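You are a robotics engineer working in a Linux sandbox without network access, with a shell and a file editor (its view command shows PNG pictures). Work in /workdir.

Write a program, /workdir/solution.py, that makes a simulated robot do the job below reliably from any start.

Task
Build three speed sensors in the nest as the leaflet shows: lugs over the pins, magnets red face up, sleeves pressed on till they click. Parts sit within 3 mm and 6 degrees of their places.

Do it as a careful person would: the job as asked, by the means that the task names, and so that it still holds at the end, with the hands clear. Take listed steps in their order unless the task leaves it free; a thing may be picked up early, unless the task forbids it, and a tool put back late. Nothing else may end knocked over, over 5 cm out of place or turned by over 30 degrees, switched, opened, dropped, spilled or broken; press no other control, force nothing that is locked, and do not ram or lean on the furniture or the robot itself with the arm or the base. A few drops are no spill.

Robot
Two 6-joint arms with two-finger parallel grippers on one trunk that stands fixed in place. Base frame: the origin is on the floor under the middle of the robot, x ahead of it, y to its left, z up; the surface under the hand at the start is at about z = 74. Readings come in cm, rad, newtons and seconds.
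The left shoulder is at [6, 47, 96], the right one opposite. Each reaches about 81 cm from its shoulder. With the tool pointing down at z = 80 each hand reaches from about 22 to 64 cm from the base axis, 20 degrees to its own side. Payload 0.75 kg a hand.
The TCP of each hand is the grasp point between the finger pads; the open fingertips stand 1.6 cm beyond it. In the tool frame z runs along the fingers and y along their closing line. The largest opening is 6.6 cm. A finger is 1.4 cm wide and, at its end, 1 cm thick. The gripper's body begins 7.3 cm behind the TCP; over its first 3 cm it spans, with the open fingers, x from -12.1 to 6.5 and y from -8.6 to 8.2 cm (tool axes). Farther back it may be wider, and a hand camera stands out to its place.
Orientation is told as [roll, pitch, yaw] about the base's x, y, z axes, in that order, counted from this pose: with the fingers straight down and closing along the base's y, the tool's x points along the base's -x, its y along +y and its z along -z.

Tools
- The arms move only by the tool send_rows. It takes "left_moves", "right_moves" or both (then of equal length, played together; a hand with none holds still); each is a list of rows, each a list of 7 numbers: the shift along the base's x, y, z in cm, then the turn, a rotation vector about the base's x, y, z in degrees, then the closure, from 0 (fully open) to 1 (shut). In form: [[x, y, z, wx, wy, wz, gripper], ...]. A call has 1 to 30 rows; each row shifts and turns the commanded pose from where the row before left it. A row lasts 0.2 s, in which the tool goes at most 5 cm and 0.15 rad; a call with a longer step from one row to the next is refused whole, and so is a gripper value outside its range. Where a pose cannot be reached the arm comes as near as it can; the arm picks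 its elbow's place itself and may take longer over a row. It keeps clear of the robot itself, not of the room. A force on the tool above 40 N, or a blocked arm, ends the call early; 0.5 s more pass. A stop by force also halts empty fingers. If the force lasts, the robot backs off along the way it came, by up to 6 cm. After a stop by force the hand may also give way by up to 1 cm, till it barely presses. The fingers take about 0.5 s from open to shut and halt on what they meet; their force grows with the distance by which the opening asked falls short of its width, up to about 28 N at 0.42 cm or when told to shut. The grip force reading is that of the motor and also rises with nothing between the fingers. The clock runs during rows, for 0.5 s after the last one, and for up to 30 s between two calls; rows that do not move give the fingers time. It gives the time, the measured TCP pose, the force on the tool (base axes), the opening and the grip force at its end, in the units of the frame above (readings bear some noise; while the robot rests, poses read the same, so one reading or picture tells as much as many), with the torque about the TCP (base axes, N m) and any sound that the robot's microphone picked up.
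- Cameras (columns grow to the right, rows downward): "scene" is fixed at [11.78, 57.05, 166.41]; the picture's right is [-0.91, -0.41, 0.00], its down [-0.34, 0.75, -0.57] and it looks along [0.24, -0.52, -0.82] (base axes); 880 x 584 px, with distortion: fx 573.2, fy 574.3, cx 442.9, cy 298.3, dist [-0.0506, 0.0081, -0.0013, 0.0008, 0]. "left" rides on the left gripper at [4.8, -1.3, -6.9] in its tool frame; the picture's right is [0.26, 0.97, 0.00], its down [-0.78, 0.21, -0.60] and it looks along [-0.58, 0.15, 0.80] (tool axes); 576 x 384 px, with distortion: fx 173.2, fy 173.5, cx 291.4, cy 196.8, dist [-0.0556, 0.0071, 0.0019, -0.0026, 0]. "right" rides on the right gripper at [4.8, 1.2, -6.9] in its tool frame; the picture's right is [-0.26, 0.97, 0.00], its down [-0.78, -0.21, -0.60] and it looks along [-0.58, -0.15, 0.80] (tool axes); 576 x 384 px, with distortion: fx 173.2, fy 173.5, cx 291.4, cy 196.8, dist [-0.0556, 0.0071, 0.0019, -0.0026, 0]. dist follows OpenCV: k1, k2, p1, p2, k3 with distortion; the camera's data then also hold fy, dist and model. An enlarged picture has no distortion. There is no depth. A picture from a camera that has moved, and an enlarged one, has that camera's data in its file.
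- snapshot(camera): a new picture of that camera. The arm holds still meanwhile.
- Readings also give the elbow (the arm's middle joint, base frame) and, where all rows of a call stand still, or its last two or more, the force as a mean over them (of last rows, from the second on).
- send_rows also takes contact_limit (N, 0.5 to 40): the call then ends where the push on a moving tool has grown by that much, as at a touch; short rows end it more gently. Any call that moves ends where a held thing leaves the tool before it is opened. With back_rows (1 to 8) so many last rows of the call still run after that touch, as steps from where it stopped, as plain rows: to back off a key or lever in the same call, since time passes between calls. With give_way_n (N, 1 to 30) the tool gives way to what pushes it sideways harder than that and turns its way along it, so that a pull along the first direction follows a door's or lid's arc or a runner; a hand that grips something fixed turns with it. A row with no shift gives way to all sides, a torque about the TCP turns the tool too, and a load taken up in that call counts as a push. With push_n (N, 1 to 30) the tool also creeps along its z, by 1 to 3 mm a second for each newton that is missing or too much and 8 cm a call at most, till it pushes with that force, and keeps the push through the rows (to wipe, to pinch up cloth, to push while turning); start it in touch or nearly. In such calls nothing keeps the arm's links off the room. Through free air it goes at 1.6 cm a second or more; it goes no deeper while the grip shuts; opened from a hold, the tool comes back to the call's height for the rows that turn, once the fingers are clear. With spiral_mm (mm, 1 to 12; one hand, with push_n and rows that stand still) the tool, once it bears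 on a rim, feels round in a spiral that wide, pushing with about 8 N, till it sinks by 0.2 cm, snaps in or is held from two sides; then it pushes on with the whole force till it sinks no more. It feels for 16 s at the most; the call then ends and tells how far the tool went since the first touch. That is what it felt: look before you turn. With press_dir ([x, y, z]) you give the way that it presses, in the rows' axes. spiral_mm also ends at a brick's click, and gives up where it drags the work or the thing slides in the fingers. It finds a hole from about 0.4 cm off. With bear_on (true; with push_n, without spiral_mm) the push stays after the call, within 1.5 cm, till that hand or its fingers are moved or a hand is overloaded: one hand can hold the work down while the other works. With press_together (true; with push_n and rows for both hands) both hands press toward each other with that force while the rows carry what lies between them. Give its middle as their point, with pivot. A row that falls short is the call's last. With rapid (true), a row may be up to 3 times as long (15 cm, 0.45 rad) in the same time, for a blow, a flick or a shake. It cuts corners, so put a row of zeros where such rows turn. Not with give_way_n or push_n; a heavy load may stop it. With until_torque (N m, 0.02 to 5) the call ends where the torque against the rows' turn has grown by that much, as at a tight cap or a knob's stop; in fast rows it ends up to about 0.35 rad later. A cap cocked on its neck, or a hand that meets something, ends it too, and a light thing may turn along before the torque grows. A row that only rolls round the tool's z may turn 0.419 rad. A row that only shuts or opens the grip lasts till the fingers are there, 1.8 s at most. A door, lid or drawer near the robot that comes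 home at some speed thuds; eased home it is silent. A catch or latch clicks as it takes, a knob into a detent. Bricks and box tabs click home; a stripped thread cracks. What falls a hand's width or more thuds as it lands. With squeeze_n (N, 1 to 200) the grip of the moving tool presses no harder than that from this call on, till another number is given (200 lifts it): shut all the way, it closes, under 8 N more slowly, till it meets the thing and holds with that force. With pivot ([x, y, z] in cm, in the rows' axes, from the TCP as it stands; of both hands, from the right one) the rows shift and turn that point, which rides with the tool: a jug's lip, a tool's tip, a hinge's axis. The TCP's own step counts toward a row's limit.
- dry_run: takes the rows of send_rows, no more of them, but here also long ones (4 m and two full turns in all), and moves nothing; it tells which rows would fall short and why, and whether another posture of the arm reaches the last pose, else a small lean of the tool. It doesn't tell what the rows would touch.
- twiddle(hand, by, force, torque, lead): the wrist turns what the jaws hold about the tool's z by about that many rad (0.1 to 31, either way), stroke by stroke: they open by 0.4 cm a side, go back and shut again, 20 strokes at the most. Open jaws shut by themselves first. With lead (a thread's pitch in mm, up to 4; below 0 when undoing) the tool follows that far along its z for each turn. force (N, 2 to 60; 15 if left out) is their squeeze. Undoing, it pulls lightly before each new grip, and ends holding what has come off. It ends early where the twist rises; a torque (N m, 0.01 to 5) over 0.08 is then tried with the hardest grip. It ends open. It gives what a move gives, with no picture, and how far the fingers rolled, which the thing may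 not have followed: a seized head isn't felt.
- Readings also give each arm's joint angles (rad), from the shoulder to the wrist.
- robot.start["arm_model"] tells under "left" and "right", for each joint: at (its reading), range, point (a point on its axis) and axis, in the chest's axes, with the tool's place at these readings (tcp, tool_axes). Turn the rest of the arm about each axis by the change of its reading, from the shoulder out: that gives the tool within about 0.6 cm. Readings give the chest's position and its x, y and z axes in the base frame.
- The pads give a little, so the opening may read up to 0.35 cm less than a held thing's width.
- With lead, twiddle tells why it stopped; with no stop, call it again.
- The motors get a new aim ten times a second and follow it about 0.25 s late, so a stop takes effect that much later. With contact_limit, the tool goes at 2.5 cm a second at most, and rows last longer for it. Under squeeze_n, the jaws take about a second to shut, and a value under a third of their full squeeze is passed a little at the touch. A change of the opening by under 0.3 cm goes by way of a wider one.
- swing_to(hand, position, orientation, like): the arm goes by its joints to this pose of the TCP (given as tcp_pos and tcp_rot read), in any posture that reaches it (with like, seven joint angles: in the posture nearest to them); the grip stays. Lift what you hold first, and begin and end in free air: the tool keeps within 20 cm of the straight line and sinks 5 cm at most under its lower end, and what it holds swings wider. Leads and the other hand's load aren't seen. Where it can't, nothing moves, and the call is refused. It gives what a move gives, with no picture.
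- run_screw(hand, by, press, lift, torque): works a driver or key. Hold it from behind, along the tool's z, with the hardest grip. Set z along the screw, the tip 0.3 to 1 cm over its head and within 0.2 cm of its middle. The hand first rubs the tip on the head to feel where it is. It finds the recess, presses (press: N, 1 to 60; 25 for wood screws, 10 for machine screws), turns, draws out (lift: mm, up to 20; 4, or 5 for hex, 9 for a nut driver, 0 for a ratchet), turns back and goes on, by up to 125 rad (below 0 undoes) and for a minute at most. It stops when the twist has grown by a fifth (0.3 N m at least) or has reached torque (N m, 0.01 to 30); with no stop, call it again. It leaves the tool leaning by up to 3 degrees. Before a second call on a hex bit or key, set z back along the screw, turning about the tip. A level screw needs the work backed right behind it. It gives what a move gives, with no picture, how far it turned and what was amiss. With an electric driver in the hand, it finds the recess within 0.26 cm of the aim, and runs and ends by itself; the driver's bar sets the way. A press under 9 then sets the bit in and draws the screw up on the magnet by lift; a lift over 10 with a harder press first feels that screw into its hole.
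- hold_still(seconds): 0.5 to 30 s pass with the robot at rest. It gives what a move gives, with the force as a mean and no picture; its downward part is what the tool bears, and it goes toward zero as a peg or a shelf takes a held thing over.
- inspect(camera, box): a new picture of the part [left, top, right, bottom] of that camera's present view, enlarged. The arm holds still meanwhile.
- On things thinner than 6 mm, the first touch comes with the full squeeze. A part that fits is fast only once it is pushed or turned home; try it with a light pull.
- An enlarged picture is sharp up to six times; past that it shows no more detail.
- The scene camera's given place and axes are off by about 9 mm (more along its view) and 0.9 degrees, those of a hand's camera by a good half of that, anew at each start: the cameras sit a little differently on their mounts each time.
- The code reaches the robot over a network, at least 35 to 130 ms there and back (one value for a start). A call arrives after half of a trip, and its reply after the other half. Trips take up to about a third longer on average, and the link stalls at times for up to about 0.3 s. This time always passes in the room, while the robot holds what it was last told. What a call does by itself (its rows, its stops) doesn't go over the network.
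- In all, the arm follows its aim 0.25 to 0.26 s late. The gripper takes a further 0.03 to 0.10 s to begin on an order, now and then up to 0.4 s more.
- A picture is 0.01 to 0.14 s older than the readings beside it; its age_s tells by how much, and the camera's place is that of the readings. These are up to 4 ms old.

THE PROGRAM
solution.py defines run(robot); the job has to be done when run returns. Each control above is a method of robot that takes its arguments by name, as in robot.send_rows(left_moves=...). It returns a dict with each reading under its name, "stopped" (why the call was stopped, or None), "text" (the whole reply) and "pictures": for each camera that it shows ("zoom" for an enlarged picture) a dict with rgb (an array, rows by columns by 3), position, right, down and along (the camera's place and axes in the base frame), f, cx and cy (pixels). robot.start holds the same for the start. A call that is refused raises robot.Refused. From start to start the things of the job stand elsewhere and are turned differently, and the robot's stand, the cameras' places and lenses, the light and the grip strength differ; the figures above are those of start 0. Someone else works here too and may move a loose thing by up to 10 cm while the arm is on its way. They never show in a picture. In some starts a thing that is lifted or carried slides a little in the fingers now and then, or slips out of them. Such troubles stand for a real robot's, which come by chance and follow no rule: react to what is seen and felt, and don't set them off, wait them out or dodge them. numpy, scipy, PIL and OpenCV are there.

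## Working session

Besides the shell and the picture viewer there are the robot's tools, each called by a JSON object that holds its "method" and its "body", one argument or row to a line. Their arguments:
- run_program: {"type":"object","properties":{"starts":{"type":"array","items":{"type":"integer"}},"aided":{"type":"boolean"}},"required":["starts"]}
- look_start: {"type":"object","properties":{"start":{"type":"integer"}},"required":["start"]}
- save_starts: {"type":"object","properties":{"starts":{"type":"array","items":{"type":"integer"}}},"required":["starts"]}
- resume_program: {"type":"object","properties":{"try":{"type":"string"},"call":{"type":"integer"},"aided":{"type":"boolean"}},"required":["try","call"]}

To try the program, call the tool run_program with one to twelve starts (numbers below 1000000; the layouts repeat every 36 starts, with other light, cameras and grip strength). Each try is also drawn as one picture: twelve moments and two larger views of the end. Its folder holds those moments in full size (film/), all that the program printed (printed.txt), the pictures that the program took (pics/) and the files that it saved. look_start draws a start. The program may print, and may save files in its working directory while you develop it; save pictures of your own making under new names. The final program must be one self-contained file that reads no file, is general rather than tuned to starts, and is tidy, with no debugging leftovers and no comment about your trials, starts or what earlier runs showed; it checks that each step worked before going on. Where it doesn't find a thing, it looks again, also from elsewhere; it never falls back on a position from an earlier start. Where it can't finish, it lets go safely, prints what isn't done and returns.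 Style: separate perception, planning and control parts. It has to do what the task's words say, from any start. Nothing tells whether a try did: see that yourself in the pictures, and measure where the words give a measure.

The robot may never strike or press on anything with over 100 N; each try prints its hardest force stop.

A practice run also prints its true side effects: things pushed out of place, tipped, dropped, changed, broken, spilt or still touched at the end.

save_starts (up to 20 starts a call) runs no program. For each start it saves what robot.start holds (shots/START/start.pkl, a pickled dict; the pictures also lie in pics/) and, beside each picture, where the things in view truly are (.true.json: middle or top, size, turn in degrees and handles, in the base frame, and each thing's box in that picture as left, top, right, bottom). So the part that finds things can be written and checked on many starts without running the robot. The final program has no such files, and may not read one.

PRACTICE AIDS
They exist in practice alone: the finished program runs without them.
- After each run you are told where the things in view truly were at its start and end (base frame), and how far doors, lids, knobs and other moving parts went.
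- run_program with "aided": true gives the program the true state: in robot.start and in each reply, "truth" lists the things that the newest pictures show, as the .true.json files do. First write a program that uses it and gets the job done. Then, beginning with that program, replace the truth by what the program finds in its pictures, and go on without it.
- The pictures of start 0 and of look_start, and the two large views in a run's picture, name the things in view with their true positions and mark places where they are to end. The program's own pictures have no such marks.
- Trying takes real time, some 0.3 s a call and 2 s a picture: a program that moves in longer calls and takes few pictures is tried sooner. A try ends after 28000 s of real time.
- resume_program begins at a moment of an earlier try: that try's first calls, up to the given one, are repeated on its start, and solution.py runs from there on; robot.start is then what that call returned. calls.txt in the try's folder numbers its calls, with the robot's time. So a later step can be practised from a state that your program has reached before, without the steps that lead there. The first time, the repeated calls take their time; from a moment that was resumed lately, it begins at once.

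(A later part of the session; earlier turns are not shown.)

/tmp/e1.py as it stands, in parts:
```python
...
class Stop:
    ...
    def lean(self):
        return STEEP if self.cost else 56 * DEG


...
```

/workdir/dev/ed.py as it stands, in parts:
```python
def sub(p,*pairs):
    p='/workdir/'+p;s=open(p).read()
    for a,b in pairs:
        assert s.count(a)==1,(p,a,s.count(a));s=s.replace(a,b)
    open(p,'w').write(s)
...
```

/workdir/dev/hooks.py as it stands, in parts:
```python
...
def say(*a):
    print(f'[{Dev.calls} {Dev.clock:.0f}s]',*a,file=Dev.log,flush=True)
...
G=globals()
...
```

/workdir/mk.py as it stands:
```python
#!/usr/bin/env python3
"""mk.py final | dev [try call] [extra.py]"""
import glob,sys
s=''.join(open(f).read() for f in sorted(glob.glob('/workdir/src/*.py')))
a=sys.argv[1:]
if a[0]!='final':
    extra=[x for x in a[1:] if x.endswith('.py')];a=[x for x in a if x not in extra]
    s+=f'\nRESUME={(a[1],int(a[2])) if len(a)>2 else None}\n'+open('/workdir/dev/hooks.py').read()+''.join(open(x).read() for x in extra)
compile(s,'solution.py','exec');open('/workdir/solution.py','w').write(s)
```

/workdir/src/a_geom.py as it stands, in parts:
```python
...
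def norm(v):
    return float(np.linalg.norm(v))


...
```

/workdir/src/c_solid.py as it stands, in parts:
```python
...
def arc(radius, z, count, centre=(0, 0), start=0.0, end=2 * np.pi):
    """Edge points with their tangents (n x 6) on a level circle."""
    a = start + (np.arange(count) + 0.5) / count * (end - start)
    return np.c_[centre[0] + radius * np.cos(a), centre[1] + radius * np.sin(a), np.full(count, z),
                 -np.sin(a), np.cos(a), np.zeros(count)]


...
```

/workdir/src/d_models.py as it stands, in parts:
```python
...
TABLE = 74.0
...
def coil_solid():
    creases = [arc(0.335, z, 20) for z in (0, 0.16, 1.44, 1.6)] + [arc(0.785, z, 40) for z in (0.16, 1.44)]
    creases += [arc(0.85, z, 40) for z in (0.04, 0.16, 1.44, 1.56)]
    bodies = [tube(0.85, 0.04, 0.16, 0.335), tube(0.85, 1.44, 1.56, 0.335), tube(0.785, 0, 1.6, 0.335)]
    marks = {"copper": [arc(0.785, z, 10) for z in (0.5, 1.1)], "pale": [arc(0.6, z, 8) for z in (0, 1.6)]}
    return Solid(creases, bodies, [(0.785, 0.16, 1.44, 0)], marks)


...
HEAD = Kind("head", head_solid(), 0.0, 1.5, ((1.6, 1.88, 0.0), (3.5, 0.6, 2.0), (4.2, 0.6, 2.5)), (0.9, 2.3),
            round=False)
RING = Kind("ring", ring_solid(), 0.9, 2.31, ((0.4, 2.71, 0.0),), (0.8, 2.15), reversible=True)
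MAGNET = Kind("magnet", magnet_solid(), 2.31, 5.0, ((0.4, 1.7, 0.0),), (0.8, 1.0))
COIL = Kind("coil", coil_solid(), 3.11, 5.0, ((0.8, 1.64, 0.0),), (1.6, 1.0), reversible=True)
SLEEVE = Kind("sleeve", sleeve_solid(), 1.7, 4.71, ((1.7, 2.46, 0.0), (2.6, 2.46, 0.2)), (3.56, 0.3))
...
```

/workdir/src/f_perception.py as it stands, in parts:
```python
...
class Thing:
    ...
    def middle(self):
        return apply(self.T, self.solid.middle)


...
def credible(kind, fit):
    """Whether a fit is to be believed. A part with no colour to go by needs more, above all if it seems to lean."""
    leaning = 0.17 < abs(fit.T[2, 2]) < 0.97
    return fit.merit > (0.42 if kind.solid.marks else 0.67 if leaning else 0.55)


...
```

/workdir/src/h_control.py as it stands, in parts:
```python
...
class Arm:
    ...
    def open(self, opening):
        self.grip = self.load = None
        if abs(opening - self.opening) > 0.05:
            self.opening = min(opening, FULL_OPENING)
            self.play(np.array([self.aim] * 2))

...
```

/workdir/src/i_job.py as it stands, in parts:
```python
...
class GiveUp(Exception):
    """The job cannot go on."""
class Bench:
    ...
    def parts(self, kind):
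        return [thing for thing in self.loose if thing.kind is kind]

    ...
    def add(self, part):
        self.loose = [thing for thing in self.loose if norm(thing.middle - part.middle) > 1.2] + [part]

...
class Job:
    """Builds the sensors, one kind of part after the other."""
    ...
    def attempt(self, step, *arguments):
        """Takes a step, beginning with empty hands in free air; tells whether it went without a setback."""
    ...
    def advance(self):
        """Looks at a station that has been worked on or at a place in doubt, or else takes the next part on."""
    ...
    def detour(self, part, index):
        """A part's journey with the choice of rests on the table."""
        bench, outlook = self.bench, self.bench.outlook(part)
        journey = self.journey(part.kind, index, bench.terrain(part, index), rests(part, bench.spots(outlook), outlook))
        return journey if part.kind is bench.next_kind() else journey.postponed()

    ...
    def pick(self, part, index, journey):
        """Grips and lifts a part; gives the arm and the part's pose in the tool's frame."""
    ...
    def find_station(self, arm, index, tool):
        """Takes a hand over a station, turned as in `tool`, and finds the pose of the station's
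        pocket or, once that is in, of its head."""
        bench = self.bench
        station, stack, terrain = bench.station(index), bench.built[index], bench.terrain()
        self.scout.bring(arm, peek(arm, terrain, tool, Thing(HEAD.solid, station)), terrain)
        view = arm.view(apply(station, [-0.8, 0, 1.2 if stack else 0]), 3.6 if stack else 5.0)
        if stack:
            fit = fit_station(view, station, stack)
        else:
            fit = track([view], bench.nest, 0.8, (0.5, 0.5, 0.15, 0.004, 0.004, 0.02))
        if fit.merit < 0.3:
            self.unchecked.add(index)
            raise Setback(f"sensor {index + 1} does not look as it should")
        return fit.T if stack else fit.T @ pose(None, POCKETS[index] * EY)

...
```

```bash
cd /workdir && cat runs/03*/log.txt | grep "find_station nest" | sed 's/.* e\([0-9.]*\) c\([0-9.]*\) n\([0-9]*\).*/\1 \2 \3/' | sort -n | awk '{a[NR]=$0} END{print NR; for(i=1;i<=8;i++)print a[i]; print a[int(NR/2)]}'; cat runs/03*/log.txt | grep "find_station nest" | sed 's/.* e\([0-9.]*\) c\([0-9.]*\) n\([0-9]*\).*/\2 \1 \3/' | sort -n | head -5; cat src/g_planning.py
```

```text
114
0.59 1.00 95
0.64 0.96 134
0.69 1.00 147
0.73 1.00 132
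0.74 1.00 141
0.74 1.00 153
0.75 1.00 104
0.76 1.00 117
0.87 0.36 126
0.12 0.81 134
0.36 0.87 126
0.72 0.82 135
0.75 0.90 109
0.82 0.91 79


# ======================================================================================
# PLANNING: room to move, viewpoints, routes and grasps
# ======================================================================================

SAFE_HEIGHT = TABLE + 7.6       # above every part, also one that has not been seen


class Terrain:
    """The height of everything on the bench, widened by several margins."""
    CELL, CORNER, SHAPE = 0.2, np.array([-10.0, -80.0]), (560, 800)
    MARGINS = (0.0, 0.2, 0.6, 1.0, 1.6, 3.0)
    BARE = ((0, 0.05), (1, 0.15), (2, 0.45))    # for tips, fingers and body: margin's index, room below
    TIGHT = ((1, 0.05), (2, 0.3), (3, 0.8))
    EASY = ((2, 0.05), (3, 0.5), (4, 1.8))
    WIDE = ((4, 1.0), (4, 1.0), (5, 2.0))

    def __init__(self, things):
        x = self.CORNER[0] + self.CELL * np.arange(self.SHAPE[0], dtype=np.float32)[:, None]
        heights = (np.full(self.SHAPE, TABLE) + 10 * (x < 17.5)).astype(np.float32)     # with the robot's stand
        for shoulder in SHOULDERS.values():
            cv2.circle(heights, [int(k) for k in self.cells(shoulder)[::-1]], round(9 / self.CELL), 102, -1)
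        for thing in things:
            points = apply(thing.T, thing.solid.surface)
            np.maximum.at(heights, self.cells(points), points[:, 2].astype(np.float32))
        self.layers = [heights]
        if not any(thing.solid is LEAFLET for thing in things):     # keep off wherever it may stand
            heights = np.maximum(heights, TABLE + np.clip(2 * (x - 54), 0, 27)).astype(np.float32)
        for step in np.diff(self.MARGINS):
            heights = cv2.dilate(heights, disc(round(step / self.CELL)))
            self.layers.append(heights)

    def cells(self, points):
        return tuple(np.clip(((points[..., k] - self.CORNER[k]) / self.CELL + 0.5).astype(np.int32),
                             0, self.SHAPE[k] - 1) for k in (0, 1))

    def height(self, points, margin=0):
        return self.layers[margin][self.cells(points)]

    def room(self, tools, opening, needs, floor=TABLE, load=None):
        """By how much the hand, and a load of points, could sink at each of the tool poses."""
        groups = list(zip(hand_points(round(opening, 1)), needs))
        room = np.full(len(tools), np.inf)
        for points, (margin, below) in groups + ([] if load is None else [(load, needs[0])]):
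            places = apply(tools, points)
            room = np.minimum(room, (places[..., 2] - np.maximum(self.height(places, margin), floor)).min(1) - below)
        return room

    def floors(self, place):
        """The heights on which a part near a place may stand, lowest first."""
        near = self.height(place + np.c_[(*grid(*[np.arange(-2, 2.1, 0.4)] * 2, [0.0]),)])
        levels, counts = np.unique(near.round(1), return_counts=True)
        return [float(level) for level in levels[counts >= min(8, counts.max())]]

    def gap(self, thing):
        """How far a part seems to float above what it stands on."""
        points = apply(thing.T, thing.solid.surface)
        return np.percentile(points[:, 2] - self.height(points), 0.3)

    def settled(self, thing):
        """A part's pose, with the small error in its height taken out."""
        return shifted(thing.T, -np.clip(self.gap(thing), -0.3, 0.3) * UP)


def viewpoints(arm, terrain, point, distances):
    """Tool poses from which an arm's camera has a free view of a point: poses, joints, sight lines, costs."""
    turn, lean, aside, distance = grid(np.arange(-100, 101, 20) * DEG, np.arange(-20, 51, 10) * DEG,
                                       (-0.45, 0, 0.45), distances)
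    R = tool_axes(heading(point - arm.shoulder) + turn, lean)
    rays = (R @ unit(np.c_[np.full(len(R), -0.16), aside, np.ones(len(R))])[..., None])[..., 0]
    tools = pose(R, point - rays * distance[:, None] - R @ arm.mount[:3, 3])
    q = inverse(arm.shoulder, tools)
    way = point - rays[:, None] * np.arange(5.0, 20)[:, None]
    good = (joint_room(q) > 0.03) & (rays[:, 2] < -0.6) & (terrain.height(way) < way[..., 2] - 2).all(1)
    good[good] = terrain.room(tools[good], FULL_OPENING, terrain.WIDE, SAFE_HEIGHT) > 0
    costs = 0.4 * np.abs(aside) + 2 * (distance / distances[0] - 1) + 0.2 * np.abs(q - arm.q).max(1)
    return tools[good], q[good], rays[good], costs[good]


def best_viewpoint(arm, terrain, point, distance, slant, others=()):
    """A viewpoint about `slant` off the vertical that differs from other views, and its cost."""
    tools, _, rays, costs = viewpoints(arm, terrain, point, distance * np.array([1, 1.15, 1.35, 1.6]))
    if not len(tools):
        return None, np.inf
    costs = costs + 1.5 * np.abs(np.arccos(-rays[:, 2]) - slant)
    for view in others:
        costs += 4 * np.maximum(0.7 - np.arccos(np.clip(rays @ unit(point - view.eye), -1, 1)), 0)
    return tools[costs.argmin()], costs.min()


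def novel_viewpoint(arm, terrain, point, earlier):
    """The viewpoint whose joint angles differ most from the earlier ones."""
    tools, q, rays, _ = viewpoints(arm, terrain, point, (23, 27, 32))
    gaps = np.linalg.norm((q[:, None] - np.array(earlier)) * [2, 2, 2, 1, 1.5, 0.6], axis=2).min(1)
    return tools[(gaps - 10 * (rays[:, 2] > -0.76)).argmax()]


def joint_line(corners):
    """Joint angles all along straight lines from corner to corner."""
    legs = [np.linspace(a, b, int(np.abs(b - a).max() / 0.025) + 2)[1:] for a, b in zip(corners, corners[1:])]
    return np.vstack([corners[0], *legs])


def route(arm, terrain, goal):
    """Joint angles along the way to a tool pose, higher and closer to the robot where need be."""
    ends, best = (arm.tool, goal), (-np.inf, None)
    for rise, draw in ((0, 0), (2, 0), (4, 0), (4, 5), (8, 3), (8, 10), (14, 8), (14, 16), (22, 14)):
        vias = []
        for T in ends:
            outward = unit((T[:3, 3] - arm.shoulder) * [1, 1, 0])
            spare = np.clip((T[:3, 3] - arm.shoulder) @ outward - 36, 0, draw)
            vias.append(shifted(T, rise * UP - spare * outward))
        corners = inverse(arm.shoulder, np.array([ends[0], *vias, ends[1]]))
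        corners[1:3] = np.clip(corners[1:3], JOINT_LOW, JOINT_HIGH) if rise else corners[[0, 3]]
        path = joint_line(corners)
        room = terrain.room(forward(arm.shoulder, path), arm.width, terrain.WIDE, SAFE_HEIGHT - 0.8, arm.load)
        shortfall = room.min() - min(room[0], room[-1], 0)
        if shortfall > -0.15:
            return path
        best = max(best, (shortfall, path), key=lambda pair: pair[0])
    return best[1]


def hover_over(arm, tool):
    """A tool pose raised till the hand and its load are clear of all parts."""
    points = np.vstack([*hand_points(round(arm.width, 1)), *([] if arm.load is None else [arm.load])])
    return shifted(tool, max(SAFE_HEIGHT + 1.2 - apply(tool, points)[:, 2].min(), 0) * UP)


def peek(arm, terrain, tool, thing):
    """A pose above a tool pose, shifted as little as lets the camera see a thing past the fingers and their load."""
    shifts = np.column_stack(grid(np.arange(-8, 9), np.arange(-8, 9), (0, 2)))
    hover = hover_over(arm, tool)
    tools = shifted(hover, shifts)
    local = apply(inv(hover @ arm.mount), apply(thing.T, thing.solid.creases[::9, :3]) - shifts[:, None])
    hidden = behind_hulls(local, hand_hulls(arm.width, arm.load, arm.mount, 0.3))
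    hidden |= (np.abs(local[..., :2]) > [1.0, 0.8] * local[..., 2:]).any(-1)
    barred = joint_room(inverse(arm.shoulder, tools)) < 0
    barred |= terrain.room(tools, arm.width, terrain.EASY, load=arm.load) < 0
    return tools[(16 * hidden.mean(1) + 0.4 * np.linalg.norm(shifts, axis=1) + 99 * barred).argmin()]


def work_costs(arm, terrain, tools, opening, fine=False):
    """How awkward each tool pose is; infinite where it is out of reach or obstructed.
    Fine work calls for a well bent elbow and for a hand that leans less."""
    rows = np.flatnonzero((tools[:, 2, 2] < -np.cos((56 if fine else 79) * DEG)) & (np.abs(tools[:, 2, 1]) < 0.6))
    q = inverse(arm.shoulder, tools[rows])
    rows, q = rows[joint_room(q) > 0], q[joint_room(q) > 0]
    costs = np.full(len(tools), np.inf)
    costs[rows] = (10 if fine else 2.5) * ramp(q[:, 2], 0.97, 0.5) + ramp(q[:, 4], 0.5, 0.22) \
        + 2 * np.arccos(np.clip(-tools[rows, 2, 2], -1, 1)) ** 2 + 4 * np.abs(tools[rows, 2, 1]) \
        + 0.1 * np.abs(q[:, 5]) + 0.1 * np.abs(q[:, 3]) + 0.5 * np.maximum(tools[rows, 2, 0], 0)
    costs[rows[joint_room(inverse(arm.shoulder, shifted(tools[rows], 7 * UP))) < -0.05]] = np.inf
    rows = np.flatnonzero(np.isfinite(costs))
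    for needs, penalty in ((terrain.BARE, np.inf), (terrain.TIGHT, 5.0), (terrain.EASY, 1.5)):
        cramped = terrain.room(tools[rows], opening, needs) < 0
        costs[rows[cramped]] += penalty
        rows = rows[~cramped]
    return costs


def best_press(arms, terrain, points, opening, axis):
    """The arm and the tool pose that best bring the fingertips down on the first of some points and on to
    the others, one fingertip on the high side of a part whose axis is tilted; None if there is no room."""
    turn, lean = grid(np.arange(24) * 15 * DEG, np.arange(0, 41, 5) * DEG)
    R, corner = tool_axes(turn, lean), FINGERTIP + 0.5 * np.minimum(lean / 0.1, 1)[:, None] * EX
    tools = [pose(R, point - (R @ corner[..., None])[..., 0]) for point in points]
    awry = np.abs(R[:, :, 1] @ np.cross(axis, UP))
    costs = np.array([sum(work_costs(arm, terrain, some, opening, True) for some in tools) + 2 * lean + 30 * awry
                      for arm in arms])
    side, best = np.unravel_index(costs.argmin(), costs.shape)
    return (arms[side], tools[0][best]) if np.isfinite(costs.min()) else None


def way_out(terrain, part):
    """The top of a part, and the short level shift that best takes it clear of its neighbours."""
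    points = apply(part.T, part.solid.surface)
    top, floor = points[points[:, 2] > points[:, 2].max() - 0.08].mean(0), points[:, 2].min()

    def crowding(way):
        places = points[::7] + np.multiply.outer((0.3, 0.6, 1), way)[:, None]
        return sum(np.mean(np.abs(terrain.height(places, margin) - floor) > 0.5) for margin in range(5))

    return top, min((2.2 * direction(turn) for turn in np.arange(0, 360, 15) * DEG), key=crowding)


SPINS = pose(spin(2, np.arange(24) * 15 * DEG))
GRIP_ROOM = 1.2     # the fingers open this much wider than what they are to hold


@functools.cache
def grasps(kind):
    """Tool poses in a part's frame (spins x sorts), and for each sort the diameter held and a cost.

    All spins of a sort are equally good for a round part; for others each spin is a sort of its own.
    """
    pitch, hold = grid(np.arange(-180, 180, 7.5) * DEG, np.arange(len(kind.holds)))
    height, diameter, cost = np.array(kind.holds)[hold].T
    cost = cost + 8 * ((diameter < 1) & (pitch < -26 * DEG))    # the fingers would hide the part from the camera
    R = tool_axes(0 * pitch, pitch)
    pad = FINGERTIP + np.c_[0.26 * np.sin(2 * pitch), 0 * pitch, -0.35 * np.sin(pitch) ** 4]
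    on_axis = (height - 0.1 * np.cos(pitch) ** 3)[:, None] * UP
    tools = SPINS[:, None] @ pose(R, on_axis - (R @ pad[..., None])[..., 0])
    if kind.round:
        return tools, diameter, cost
    tools, diameter, cost = tools.reshape(-1, 4, 4), np.tile(diameter, len(SPINS)), np.tile(cost, len(SPINS))
    free = [kind.solid.distance(apply(T, np.vstack(hand_points(round(d + 0.3, 1))[:2]))).min() > 0.1
            for T, d in zip(tools, diameter)]
    return tools[None, free], diameter[free], cost[free]


def squared(kind, T, across):
    """The pose of a round part, turned about its own axis so that its y is nearest to `across`."""
    if not kind.round:
        return T
    return T @ pose(spin(2, heading(across @ T[:3, :3]) - np.pi / 2))


def placed_grasps(kind, T):
    """The grasps on a part at pose T, and how far each has been raised to keep the fingertips off its floor."""
    tools, diameters, _ = grasps(kind)
    tools = T @ tools
    tips = tools[..., 2, :] @ [*FINGERTIP, 1] - 0.5 * np.abs(tools[..., 2, 0]) \
        - (0.2 + (diameters + GRIP_ROOM) / 2) * np.abs(tools[..., 2, 1])
    lifts = np.maximum(np.percentile(apply(T, kind.solid.surface)[:, 2], 0.3) + 0.08 - tips, 0)
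    return shifted(tools, lifts[..., None] * UP), lifts


def grazes(kind, T, tool, opening):
    """Whether the fingertips would meet the part itself on their way down to a tool pose."""
    tips = apply(shifted(tool, np.arange(0.5, 2.1, 0.25)[:, None] * UP), hand_points(round(opening, 1))[0])
    return kind.solid.distance(apply(inv(T), tips)).min() < 0.1


def grasp_costs(arm, terrain, kind, T, fine=False, most_lift=0.32):
    """The cost of each grasp (spins x sorts) on a part at pose T."""
    (tools, lifts), diameters = placed_grasps(kind, T), grasps(kind)[1]
    costs = np.full(lifts.shape, np.inf)
    for diameter in set(diameters):
        some = (diameters == diameter) & (lifts < most_lift)
        costs[some] = work_costs(arm, terrain, tools[some], diameter + GRIP_ROOM, fine) + 10 * lifts[some]
    if not kind.round and 0.1 < abs(T[2, 2]) < 0.99:    # the flange of a tilted head overhangs
        for sort in np.flatnonzero(np.isfinite(costs[0])):
            costs[0, sort] += 10 * grazes(kind, T, tools[0, sort], diameters[sort] + GRIP_ROOM)
    return costs


def likeness(tools, other):
    """How nearly each tool pose puts the fingers and the hand where another one does, from 0 to 1."""
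    apart = np.linalg.norm(tools[..., :3, 3] - other[:3, 3], axis=-1)
    fingers, hand = np.abs(tools[..., :3, 1] @ other[:3, 1]), tools[..., :3, 2] @ other[:3, 2]
    return ramp(apart, 4, 2) * ramp(fingers, 0.7, 1) * (0.6 + 0.4 * ramp(hand, 0.95, 1))


def grip_cost(arms, terrain, part):
    """The cost of the easiest grasp on a loose part."""
    T = squared(part.kind, terrain.settled(part), np.cross(UP, part.T[:3, 2]) + 1e-6 * EY)
    return min(grasp_costs(arm, terrain, part.kind, T).min() for arm in arms)


@dataclass
class Stop:
    """A pose that a part may be taken to: its seat, or a rest on the way, which has a cost."""
    T: np.ndarray
    terrain: Terrain
    cost: float = 0.0

    @property
    def is_seat(self):
        return not self.cost

    @property
    def play(self):
        """How far above this pose a part may be let go."""
        return 0.2 if self.is_seat else 0.35


def seats(kind, station, terrain):
    seat = station @ pose(None, kind.seat * UP)
    flipped = seat @ pose(spin(0, np.pi), 2 * kind.solid.middle[2] * UP)
    return [Stop(T, terrain) for T in ([seat, flipped] if kind.reversible else [seat])]


def rests(part, spots, terrain):
    kind, turns = part.kind, SPINS[::2, :3, :3]
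    if kind.round:
        lying = spin(1, (104 if part.T[2, 2] < -0.8 else 90) * DEG)     # let go early, it drops onto its side
        ways = [(np.eye(3), 0), (spin(0, np.pi), 0.5), *((R @ lying, 2) for R in turns)]
    else:
        lying = head_on_flank(np.copysign(1, part.T[2, 1]))
        ways = [(R, 0) for R in turns] + [(R @ lying, 2) for R in turns if part.T[2, 2] < 0.8]
    return [Stop(kind.solid.resting(R, spot, TABLE), terrain, 4 + cost + risk)
            for spot, cost in spots for R, risk in ways]


@dataclass
class Grasp:
    cost: float
    arm: object
    tool: np.ndarray        # in the part's frame
    diameter: float


class Journey:
    """The cheapest ways for a part into its seat, from stop to stop.

    handling: the cost of each arm, stop and sort of grasp; onward: the cost from each stop to the seat;
    shunned: tool poses at which a grasp has failed.
    """

    def __init__(self, arms, kind, stops, shunned):
        self.arms, self.kind, self.stops, self.shunned = arms, kind, stops, shunned
        self.handling = np.array([[grasp_costs(arm, stop.terrain, kind, stop.T, stop.is_seat, 0.16).min(0)
                                   for stop in stops] for arm in arms])
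        fees = np.array([stop.cost for stop in stops])
        self.onward = np.where(fees > 0, np.inf, 0)
        for _ in range(2):
            self.onward = np.where(fees > 0, fees + (self.handling + self.in_hand()[:, None]).min((0, 2)), 0)

    def in_hand(self):
        """For each arm and sort of grasp, the cost to the seat once the part is lifted."""
        return (self.handling + self.onward[:, None]).min(1) + grasps(self.kind)[2]

    def postponed(self):
        """This journey, with a rest as its next stop."""
        self.onward[self.onward == 0] = np.inf
        return self

    def best_grasp(self, terrain, T, near=None):
        """The best grasp on a part at T, or the best one that is much like the grasp `near`."""
        square = squared(self.kind, T, np.cross(UP, T[:3, 2]) + 1e-6 * EY)
        tools, diameters, options = inv(T) @ placed_grasps(self.kind, square)[0], grasps(self.kind)[1], []
        for arm, in_hand in zip(self.arms, self.in_hand()):
            if near is None or near.arm is arm:
                costs = grasp_costs(arm, terrain, self.kind, square) + in_hand
                costs += sum(6 * likeness(T @ tools, tool) for tool in self.shunned)
                if near is not None:
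                    costs += np.linalg.norm((tools - near.tool)[..., :3, :3], axis=(2, 3))
                best = np.unravel_index(costs.argmin(), costs.shape)
                options.append(Grasp(costs[best], arm, tools[best], diameters[best[1]]))
        return min(options, key=lambda grasp: grasp.cost)

    def best_stop(self, arm, held, opening):
        """Where to take a part that sits at `held` in the tool's frame: its pose there, and whether
        that is its seat; None if there is no such place."""
        tools = (SPINS if self.kind.round else SPINS[:1]) @ inv(squared(self.kind, held, EY))
        costs = self.onward[:, None] + [work_costs(arm, stop.terrain, shifted(stop.T @ tools, stop.play * UP),
                                                   opening, stop.is_seat) for stop in self.stops]
        row, turn = np.unravel_index(costs.argmin(), costs.shape)
        stop = self.stops[row]
        return (stop.T @ tools[turn] @ held, stop.is_seat) if np.isfinite(costs[row, turn]) else None
```

```bash
cd /workdir && cat src/h_control.py; sed -n 288,312p src/i_job.py
```

```text
# ======================================================================================
# CONTROL: one arm with its gripper and its camera
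# ======================================================================================

class Setback(Exception):
    """A step went wrong in a way that calls for a new look and a new try."""


class Blocked(Setback):
    """The arm has been stopped."""


class Lost(Setback):
    """The part has left the fingers."""


class Arm:
    """An arm, steered by its joints. Each joint sags below its aim and follows it only beyond a
    dead band, so the aim is kept that far in the lead. The robot takes only changes of the aim;
    where the aim itself lies is learnt from where the arm comes to rest."""
    FRICTION = np.array([[3, 6, 4.5, 3, 4, 4], [0, 8.8, 4.5, 1, 1, 0]]) / 1000     # unloaded, and per load
    SAG = np.array([0, 15, 6, 8.5, 6, 5]) / 1000
    STIFFNESS = np.array([43, 265, 227, 10, 37, 10.4]) * 100      # N cm per rad
    SQUEEZE, STEP = 25, 0.45

    def __init__(self, robot, side):
        self.robot, self.side, self.shoulder = robot, side, SHOULDERS[side]
        self.calibration = Calibration(self.shoulder)
        self.opening, self.snapped = FULL_OPENING, False
        self.grip = self.load = None        # the width of what is held, and points on it in the tool's frame
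        self.note(robot.start)
        self.aim, self.lead = self.slack_aim(self.q), np.zeros(6)
        self.lens = {key: value for key, value in robot.start["pictures"][side].items() if key != "rgb"}
        self.frame = np.array(robot.start["pictures"][side]["rgb"].shape[1::-1])
        u, _, v = np.linalg.svd(np.array([self.lens[axis] for axis in ("right", "down", "along")]).T)
        self.mount = inv(forward(self.shoulder, self.q)) @ pose(u @ v, self.lens["position"])
        self.gains = np.ones(3, np.float32)

    def note(self, reply):
        axes = Rotation.from_euler("xyz", reply[self.side + "_tcp_rot"]).as_matrix() @ DOWN
        self.q = inverse(self.shoulder, pose(axes, reply[self.side + "_tcp_pos"]))
        self.width, self.push, self.reply = reply[self.side + "_width"], reply[self.side + "_wrist_force"][2], reply

    @property
    def tool(self):
        return self.calibration.tool(self.q)

    # ---- camera

    def enlarge(self, point, half):
        """An enlarged picture that shows `half` cm above and below a point in the tool's frame."""
        local = apply(inv(self.mount), point)
        slopes = local[:2] / max(local[2], 1)
        centre = slopes * (1 + self.lens["dist"][0] * min(slopes @ slopes, 3)) * self.lens["f"]
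        size = np.clip(half / norm(local) * self.lens["f"] / self.frame[1], 1 / 12, 0.49) * self.frame
        centre = np.clip(centre + [self.lens["cx"], self.lens["cy"]], size, self.frame - size)
        box = [float(edge) for edge in (*(centre - size), *(centre + size))]
        picture = self.robot.inspect(camera=self.side, box=box)["pictures"]["zoom"]
        return dict(picture, rgb=picture["rgb"] * self.gains)

    def view(self, point, half, of_load=False):
        picture = self.enlarge(apply(inv(self.tool), point), half)
        hulls = hand_hulls(self.width, None if of_load else self.load, self.mount, 0.05)
        return View(picture, self.tool @ self.mount, hulls, point)

    # ---- motion

    def play(self, aims):
        """Sends joint aims as rows. Raises a Setback if they are cut short."""
        for first in range(0, len(aims), 30):
            batch = np.vstack([self.aim, aims[first:first + 30]])
            poses = forward(self.shoulder, batch)
            rows = [[*step[:3], *step[3:] / DEG, 1 - self.opening / FULL_OPENING]
                    for step in difference(poses[1:], poses[:-1])]
            self.note(self.robot.send_rows(**{self.side + "_moves": np.array(rows).tolist()}, squeeze_n=self.SQUEEZE))
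            stopped, text = self.reply["stopped"], self.reply["text"]
            self.aim = self.q if stopped else self.slack_aim(self.q) if "out of reach" in text else batch[-1]
            self.snapped |= "snap" in text or "click" in text
            if self.grip is not None and (self.width < 0.25 or "left the tool" in text):
                self.grip = self.load = None
                raise Lost("the part has slipped out of the fingers")
            if stopped or "out of reach" in text:
                raise Blocked(f"the {self.side} arm was stopped: {stopped or 'out of reach'}")

    def slack_aim(self, q):
        """The aim at which the motors just hold the arm at q."""
        return q - self.SAG * joint_loads(self.shoulder, q)

    def follow(self, path, pace):
        """Moves through free air along a dense path of joint readings, at most `pace` cm a row."""
        poses = forward(self.shoulder, path)
        steps = difference(poses[1:], poses[:-1])
        lengths = np.maximum(np.linalg.norm(steps[:, :3], axis=1), 36 * np.linalg.norm(steps[:, 3:], axis=1))
        along = np.r_[0, np.cumsum(lengths + 1e-9)]
        speeds = np.ones(int(along[-1] / pace) + 3)
        speeds[[0, -1]], speeds[-2] = 0.35, 0.7
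        start, aims, lead = self.q, [], self.aim - self.slack_aim(self.q)
        for mark in np.cumsum(speeds) / speeds.sum() * along[-1]:
            q = np.array([np.interp(mark, along, column) for column in path.T])
            band = self.FRICTION[0] + self.FRICTION[1] * np.abs(joint_loads(self.shoulder, q))
            lead = np.clip(lead + 8 * (q - start), -band, band)
            aims, start = aims + [self.slack_aim(q) + lead], q
        self.play(self.eased(aims + aims[-1:]))
        self.aim = self.aim + 0.5 * np.clip(self.q - path[-1], -0.04, 0.04)
        self.lead = self.aim - self.q

    def eased(self, aims):
        """Aims, with more of them put in wherever a row would be too long."""
        rows = [self.aim]
        for aim in aims:
            step = difference(*forward(self.shoulder, np.array([aim, rows[-1]])))
            rows += list(np.linspace(rows[-1], aim, int(max(norm(step[:3]) / 4.2, norm(step[3:]) / 0.125)) + 2)[1:])
        return np.array(rows[1:])

    def travel(self, path):
        """Follows a planned route of true joint angles."""
        readings = path - self.calibration.errors(path - self.calibration.offsets)
        goal = self.calibration.joints(forward(self.shoulder, path[-1]))
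        share = np.linspace(0, 1, len(path))[:, None]
        readings += (1 - share) * (self.q - readings[0]) + share * (goal - readings[-1])
        self.follow(readings, 3.0 if self.grip is None else 2.2)

    def glide(self, *goals):
        """Moves the tool in straight lines from pose to pose."""
        poses = np.array([nudged(start, share * difference(goal, start))
                          for start, goal in zip((self.tool, *goals), goals) for share in np.linspace(0, 1, 12)[1:]])
        self.follow(np.vstack([self.q, self.calibration.joints(poses)]), 1.2)

    def rise(self):
        """Goes straight up till the hand and its load are clear of all parts."""
        hover = hover_over(self, self.tool)
        if hover[2, 3] > self.tool[2, 3] + 1:
            self.glide(hover)

    def offset(self, goal, point):
        """The place of a point that rides with the tool, counted from where it is in a tool pose."""
        return apply(self.tool, point) - apply(goal, point)

    def descent(self, q, point, nod):
        """Joint rates that take a point down by 1 cm, and those that shift it with the elbow at rest.
        The arm only runs true while all its pitch joints turn; for that the tool may have to `nod`."""
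        slopes = self.calibration.slopes(q, point)
        others, down = np.linalg.pinv(slopes * [1, 1, 0, 1, 1, 1]), np.r_[-UP, 0, 0, 0]
        bend = np.linalg.lstsq(slopes, down, 1e-3)[0][2]
        if nod:
            bend = max(bend, 0.008 / np.sin(max(q[2] + ARM_BEND - np.pi / 2, 0.3) / 2))
        return others @ (down - bend * slopes[:, 2]) + bend * np.eye(6)[2], others[:, :3]

    def sink(self, drop, miss, point):
        """One step down that also takes out some of a sideways miss, if one is given. No joint turns
        back through its dead band but the waist, which gets a kick and is then left slack."""
        waist, outward = self.q[0], direction(self.q[0])
        rates, shifts = self.descent(self.q, point, miss.any())
        way = drop * rates - shifts @ (miss * [1, 1, 0] - 0.45 * (miss @ outward) * outward)
        need = way[0] * (abs(way[0]) > 0.0006)
        aims = self.aim + np.outer([0.7, 1], way * (way * rates > 0))
        aims[:, 0] = waist + np.array([np.sign(need) * self.FRICTION[0, 0] + 1.6 * need, need])
        self.play(self.eased(aims))
        self.aim[0] += 0.4 * (self.q[0] - waist - need)

    def lower(self, goal, point=FINGERTIP, clear=0.0, patience=1.5):
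        """Sinks to a tool pose, or till it pushes or lags by `patience`; tells how far short of it the hand is.
        It steers `point` while that is more than `clear` above its goal, and then leaves it to be guided."""
        lag, offset = 0.0, self.offset(goal, point)
        for _ in range(30):
            if offset[2] < 0.1 or lag >= patience * ramp(self.push, 18, 10):
                break
            drop = offset[2] / np.ceil(offset[2] / min(self.STEP, 1.2 * patience))
            self.sink(drop, np.clip(offset, -0.3, 0.3) * (offset[2] > clear), point)
            height, offset = offset[2], self.offset(goal, point)
            lag = max(lag + drop - (height - offset[2]), 0)
            if lag < 0.08:
                self.lead = self.aim - self.q
        return offset[2]

    def line_up(self, goal, tolerance, point=FINGERTIP):
        """Comes down to a tool pose from straight above, anew if it ends beside it; tells how far off it is."""
        q, run_up = self.calibration.joints(goal), 4 * self.STEP
        nod = self.calibration.slopes(q, point)[3:] @ self.descent(q, point, True)[0]
        far, near = (turned(goal, -height * nod, apply(goal, point)) for height in (2 * run_up, run_up))
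        for attempt in range(4):
            top = max(self.offset(goal, point)[2], 2 * run_up)
            self.glide(*(shifted(T, height * UP) for T, height in ((far, top), (far, 2 * run_up), (near, run_up))))
            short = self.lower(goal, point)
            miss = norm(self.offset(goal, point)[:2]) if short < 0.3 else short
            if miss < tolerance or attempt and short >= 0.3:
                break
        return miss

    def bear(self, force):
        """Lets the fingertips push straight down with a force (N)."""
        aim = self.q + self.lead - force * self.calibration.slopes(self.q, FINGERTIP)[2] / self.STIFFNESS
        self.play(self.eased(np.linspace(self.aim, aim, int(np.abs(aim - self.aim).max() / 0.015) + 2)[1:]))

    def wiggle(self, twist):
        """Works the hand to and fro about the vertical through its fingertips."""
        turn = twist * np.linalg.pinv(self.calibration.slopes(self.q, FINGERTIP), 1e-3)[:, 5]
        self.play(self.eased(self.aim + np.outer((1, 0, -1, 0) * 2, turn)))

    def pull_free(self):
        """Draws a held part up a little, and twists it loose from whatever it is wedged on."""
        self.glide(shifted(self.tool, 0.4 * UP))
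        self.wiggle(7 * DEG)

    def ease_in(self, goal, mouth, point, is_square=lambda: True):
        """Lowers a held part, whose guide begins `mouth` above its goal. Where it catches it is
        wiggled under a light push, unless it has missed the guide or no longer sits square."""
        for _ in range(4):
            short = self.lower(shifted(goal, -0.15 * UP), point, mouth, 0.33) - 0.15
            if short < 0.1 or norm(self.offset(goal, point)[:2]) > (0.12 if short > mouth - 0.3 else 0.45):
                return
            self.bear(3.2)
            self.wiggle(4 * DEG)
            if not is_square() or self.offset(goal, point)[2] > short - 0.15:
                return

    def push_till_snap(self, limit):
        """Pushes down harder and harder, till there is a snap or the force (N) is at its limit."""
        for force in np.arange(4, limit + 1, 4):
            if not self.snapped:
                self.bear(force)

    # ---- gripper

    def open(self, opening):
        self.grip = self.load = None
        if abs(opening - self.opening) > 0.05:
            self.opening = min(opening, FULL_OPENING)
            self.play(np.array([self.aim] * 2))

    def close(self):
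        self.opening = 0.0
        self.play(np.array([self.aim] * 3))
        """Looks at all sensors once more, and mends what is amiss."""
        self.unchecked.update(range(len(POCKETS)))
        self.build()

    def finish(self):
        if self.scout.active and not any(self.attempt(self.scout.park, self.scout.active) for _ in range(5)):
            print("The hand could not be taken clear of the work.")
        for index, stack in enumerate(self.bench.built):
            lacking = [kind.name for kind in KINDS if kind not in stack]
            if lacking:
                print(f"Sensor {index + 1} lacks its {', '.join(lacking)}.")
            else:
                print(f"Sensor {index + 1} is {'not checked' if index in self.unchecked else 'built'}.")

    def attempt(self, step, *arguments):
        """Takes a step, beginning with empty hands in free air; tells whether it went without a setback."""
        try:
            self.clear_hand()
            step(*arguments)
        except self.setbacks as setback:
            print("Setback:", setback)
            return False
        return True

    def clear_hand(self):
```

```bash
cd /workdir && cat dev/ed.py && python3 - <<'E'
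exec(open('/workdir/dev/ed.py').read())
sub('d_models','''    marks = {"copper": [arc(0.785, z, 10) for z in (0.5, 1.1)], "pale": [arc(0.6, z, 8) for z in (0, 1.6)]}
''','''    marks = {"copper": [arc(0.725, z, 14) for z in (0.55, 1.05)],       # sunk in, so as to show only face on
             "pale": [arc(0.6, z, 8) for z in (0, 1.6)]}
''')
sub('f_perception','''    """Whether a fit is to be believed. A part with no colour to go by needs more, above all if it seems to lean."""
    leaning = 0.17 < abs(fit.T[2, 2]) < 0.97
    return fit.merit > (0.42 if kind.solid.marks else 0.67 if leaning else 0.55)
''','''    """Whether a fit is to be believed. The less colour there is to go by, the better it has to be."""
    leaning = 0.17 < abs(fit.T[2, 2]) < 0.97
    return fit.merit > {RING: 0.36, COIL: 0.36, HEAD: 0.42, MAGNET: 0.42, SLEEVE: 0.67 if leaning else 0.55}[kind]
''')
sub('i_job','''        if fit.merit < 0.3:
            self.unchecked.add(index)
''','''        if fit.merit < 0.3 if stack else fit.edges < 0.45:
            self.unchecked.add(index)
''')
E
cat > /tmp/t2.py <<'E'
def _test(job):
    b=job.bench
    def near(k,x,y): return min(b.parts(k),key=lambda t:norm(t.middle[:2]-[x,y]))
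    def trial(c,s,off):
        j=job.detour(c,0);arm,held=job.pick(c,0,j)
        b.loose.remove(s)
        spots0=b.spots;b.spots=lambda t:[(np.r_[s.middle[:2]+off,TABLE],0)] if not b.doubts else spots0(t)
        for _ in range(3): say('attempt',job.attempt(lambda:None),b.doubts)
        b.spots=spots0
        while b.doubts: job.advance()
        say('RESULT',s.kind.name,[t.middle for t in b.parts(s.kind)],'was',s.middle)
    trial(near(COIL,36,-15),near(SLEEVE,27,-22),[0.8,0.5])
    G['intruder']=lambda *a:None
    trial(near(MAGNET,30,13.5),near(HEAD,30,-10),[0.0,0.0])
    raise GiveUp('test done')
Job.build=_test
E
./mk.py dev 034_start191 183 /tmp/t2.py
```

```text
def sub(p,*pairs):
    p='/workdir/'+p;s=open(p).read()
    for a,b in pairs:
        assert s.count(a)==1,(p,a,s.count(a));s=s.replace(a,b)
    open(p,'w').write(s)
def span(p,a,b,new):
    p='/workdir/'+p;s=open(p).read();assert s.count(a)==1,(a,s.count(a));i=s.index(a);j=s.index(b,i) if b else len(s);open(p,'w').write(s[:i]+new+s[j:])Traceback (most recent call last):
  File "<stdin>", line 2, in <module>
  File "<string>", line 2, in sub
FileNotFoundError: [Errno 2] No such file or directory: '/workdir/d_models'
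```

```bash
cd /workdir && python3 - <<'E'
exec(open('/workdir/dev/ed.py').read())
sub('src/d_models.py',('''    marks = {"copper": [arc(0.785, z, 10) for z in (0.5, 1.1)], "pale": [arc(0.6, z, 8) for z in (0, 1.6)]}
''','''    marks = {"copper": [arc(0.725, z, 14) for z in (0.55, 1.05)],       # sunk in, so as to show only face on
             "pale": [arc(0.6, z, 8) for z in (0, 1.6)]}
'''))
sub('src/f_perception.py',('''    """Whether a fit is to be believed. A part with no colour to go by needs more, above all if it seems to lean."""
    leaning = 0.17 < abs(fit.T[2, 2]) < 0.97
    return fit.merit > (0.42 if kind.solid.marks else 0.67 if leaning else 0.55)
''','''    """Whether a fit is to be believed. The less colour there is to go by, the better it has to be."""
    leaning = 0.17 < abs(fit.T[2, 2]) < 0.97
    return fit.merit > {RING: 0.36, COIL: 0.36, HEAD: 0.42, MAGNET: 0.42, SLEEVE: 0.67 if leaning else 0.55}[kind]
'''))
sub('src/i_job.py',('''        if fit.merit < 0.3:
            self.unchecked.add(index)
''','''        if fit.merit < 0.3 if stack else fit.edges < 0.45:
            self.unchecked.add(index)
'''))
E
cat > /tmp/t2.py <<'E'
def _test(job):
    b=job.bench
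    def near(k,x,y): return min(b.parts(k),key=lambda t:norm(t.middle[:2]-[x,y]))
    def trial(c,s,off):
        j=job.detour(c,0);arm,held=job.pick(c,0,j)
        b.loose.remove(s)
        spots0=b.spots;b.spots=lambda t:[(np.r_[s.middle[:2]+off,TABLE],0)] if not b.doubts else spots0(t)
        for _ in range(3): say('attempt',job.attempt(lambda:None),b.doubts)
        b.spots=spots0
        while b.doubts: job.advance()
        say('RESULT',s.kind.name,[t.middle for t in b.parts(s.kind)],'was',s.middle)
    trial(near(COIL,36,-15),near(SLEEVE,27,-22),[0.8,0.5])
    G['intruder']=lambda *a:None
    trial(near(MAGNET,30,13.5),near(HEAD,30,-10),[0.0,0.0])
    raise GiveUp('test done')
Job.build=_test
E
./mk.py dev 034_start191 183 /tmp/t2.py
```

```text
(no output)
```

{"method": "resume_program", "body": {
  "try": "034_start191",
  "call": 183
}}

```text
start 191: the program ran to its end; ended at 618 s after 66 calls; force stops 0; side effects: none; picture: runs/038_start191/film.png
truly, at the start (base frame, cm): sensor head middle [51.0, 6.1, 75.2], turned 46.0 degrees; seal ring middle [55.9, -8.0, 74.4], turned 71.0 degrees; ring magnet middle [28.9, 13.7, 74.4], turned 37.0 degrees; copper coil middle [35.7, -14.6, 74.8], turned 62.0 degrees; sensor head middle [38.5, 39.9, 78.0], turned 1.0 degrees; seal ring middle [26.1, -33.2, 74.4], turned 165.0 degrees; ring magnet middle [45.5, 41.0, 75.2], turned -115.0 degrees; copper coil middle [28.8, -4.5, 74.8], turned -164.0 degrees; sensor head middle [29.4, -9.7, 74.9], turned -137.0 degrees; seal ring middle [55.0, -2.0, 74.4], turned 40.0 degrees; ring magnet middle [54.2, 16.9, 74.4], turned -46.0 degrees; copper coil middle [35.9, -23.4, 75.6], turned -17.0 degrees; sensor sleeve middle [54.2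, -34.6, 75.8], turned -21.0 degrees; sensor sleeve middle [49.2, -2.8, 75.8], turned -99.0 degrees; sensor sleeve middle [26.8, -22.2, 75.2], turned -87.0 degrees; head kit board middle [45.8, 32.2, 75.2], turned -90.0 degrees
truly, at the end (base frame, cm): sensor head middle [51.0, 6.1, 75.2], turned 46.0 degrees; seal ring middle [55.9, -8.0, 74.4], turned 71.0 degrees; ring magnet middle [28.8, 13.7, 74.4], turned 38.0 degrees; copper coil middle [29.0, 1.1, 74.8], turned 80.0 degrees; sensor head middle [38.5, 39.9, 78.0], turned 1.0 degrees; seal ring middle [26.1, -33.2, 74.4], turned 165.0 degrees; ring magnet middle [45.5, 41.0, 75.2], turned -115.0 degrees; copper coil middle [28.8, -4.5, 74.8], turned -164.0 degrees; sensor head middle [29.4, -9.7, 74.9], turned -137.0 degrees; seal ring middle [55.0, -2.0, 74.4], turned 40.0 degrees; ring magnet middle [54.2, 16.9, 74.4], turned -46.0 degrees; copper coil middle [35.9, -23.4, 75.6], turned -17.0 degrees; sensor sleeve middle [54.2, -34.6, 75.8], turned -21.0 degrees; sensor sleeve middle [49.2, -2.8, 75.8], turned -99.0 degrees; sensor sleeve middle [26.8, -22.2, 75.2], turned -87.0 degrees; head kit board middle [45.8, 32.2, 75.2], turned -90.0 degrees
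Setback: the place for setting down the coil is not free
Not finished: test done
Sensor 1 lacks its head, ring, magnet, coil, sleeve.
Sensor 2 lacks its head, ring, magnet, coil, sleeve.
Sensor 3 lacks its head, ring, magnet, coil, sleeve.
```

```bash
cd /workdir && ./lg 038_start191 183 500 "recheck\|STATE\|confirm\|held" 170 | head -50
```

```text
183 grasp right cost 4.0 d 1.64 lean -0 az 45 q [0.81 0.63 1.68 -0. 0.82 0.02]
186 grasp right cost 4.0 d 1.64 lean -0 az 45 q [0.81 0.63 1.68 -0. 0.83 0.03]
196 lined: left -0.02 rt [-0.2 -0.2] turn [-0.3 0.2 -0.1] Fz 4.1 [-0.6 0.7] [0.2 -0.4] [0. -0.3] [-0.1 -0.4] [-0. -0.2]
197 closed 1.51 22.2
199 stop ('[28.33 -21.95 74.] tilt 0.0 yaw 165', False)
201 intruder [27.6 -23.6 74.] pic 4 worth 0.82
201 >> Setback: the place for setting down the coil is not free
201 attempt False [array([27.6, -23.6, 74.])]
201 stop ('[30. 1. 74.] tilt 0.0 yaw 180', False)
203 intruder None pic 5 worth 0.01
209 lined: left -0.07 rt [-0.2 0.1] turn [0.1 0.5 0.2] Fz 4.1 [0. -0.1] [-1. -0.3] [-0.5 -0.1] [-0.7 -0.1]
211 lowered: left 0.49 rt [-0.3 0.2] turn [0. 0.4 0.2] Fz 10.4 [-0.2 0.1] z74.73
213 attempt True [array([27.6, -23.6, 74.])]
214 attempt True [array([27.6, -23.6, 74.])]
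219 #6 identify sleeve e0.79 c1.00 n385 [27.57 -22.42 75.16] tilt 90.0 yaw -179
219 RESULT sleeve [array([50.23, -3.12, 75.81]), array([55. , -35.08, 75.63]), array([27.57, -22.42, 75.16])] was [27.53 -22.45 75.08]
219 grasp left cost 4.3 d 1.7 lean 0 az -60 q [-0.95 0.57 1.83 0. 0.74 0.09]
222 grasp left cost 4.3 d 1.7 lean 0 az -60 q [-0.95 0.57 1.83 -0. 0.74 0.09]
232 lined: left 0.03 rt [0.3 -0.1] turn [0.1 0.1 -0.4] Fz 3.9 [0. -0.5] [-1.1 -0.4] [-0.6 0.2] [-0.5 -0.2] [-0. -0.]
233 closed 1.57 23.1
235 stop None
243 lined: left 0.05 rt [-0.2 0.1] turn [0.2 -0. 0.4] Fz 3.8 [-0.6 0.3] [-0.3 -0.2] [0.2 0.3] [-0.2 0.3]
245 lowered: left 0.37 rt [-0.4 0.3] turn [0.2 -0.2 0.3] Fz 16.1 [-0.2 0.1] z74.31
247 attempt True []
248 attempt True []
248 attempt True []
248 RESULT head [array([39.5 , 39.75, 78.16]), array([51.96, 5.86, 75.35])] was [30.35 -9.92 75.02]
248 >> Not finished: test done
248 Traceback (most recent call last):
249 >> Sensor 1 lacks its head, ring, magnet, coil, sleeve.
249 >> Sensor 2 lacks its head, ring, magnet, coil, sleeve.
249 >> Sensor 3 lacks its head, ring, magnet, coil, sleeve.
249 END cpu 11
```

```bash
cd /workdir && ./mk.py dev && rm -rf dev/src_039 && cp -r src dev/src_039
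```

```text
(no output)
```

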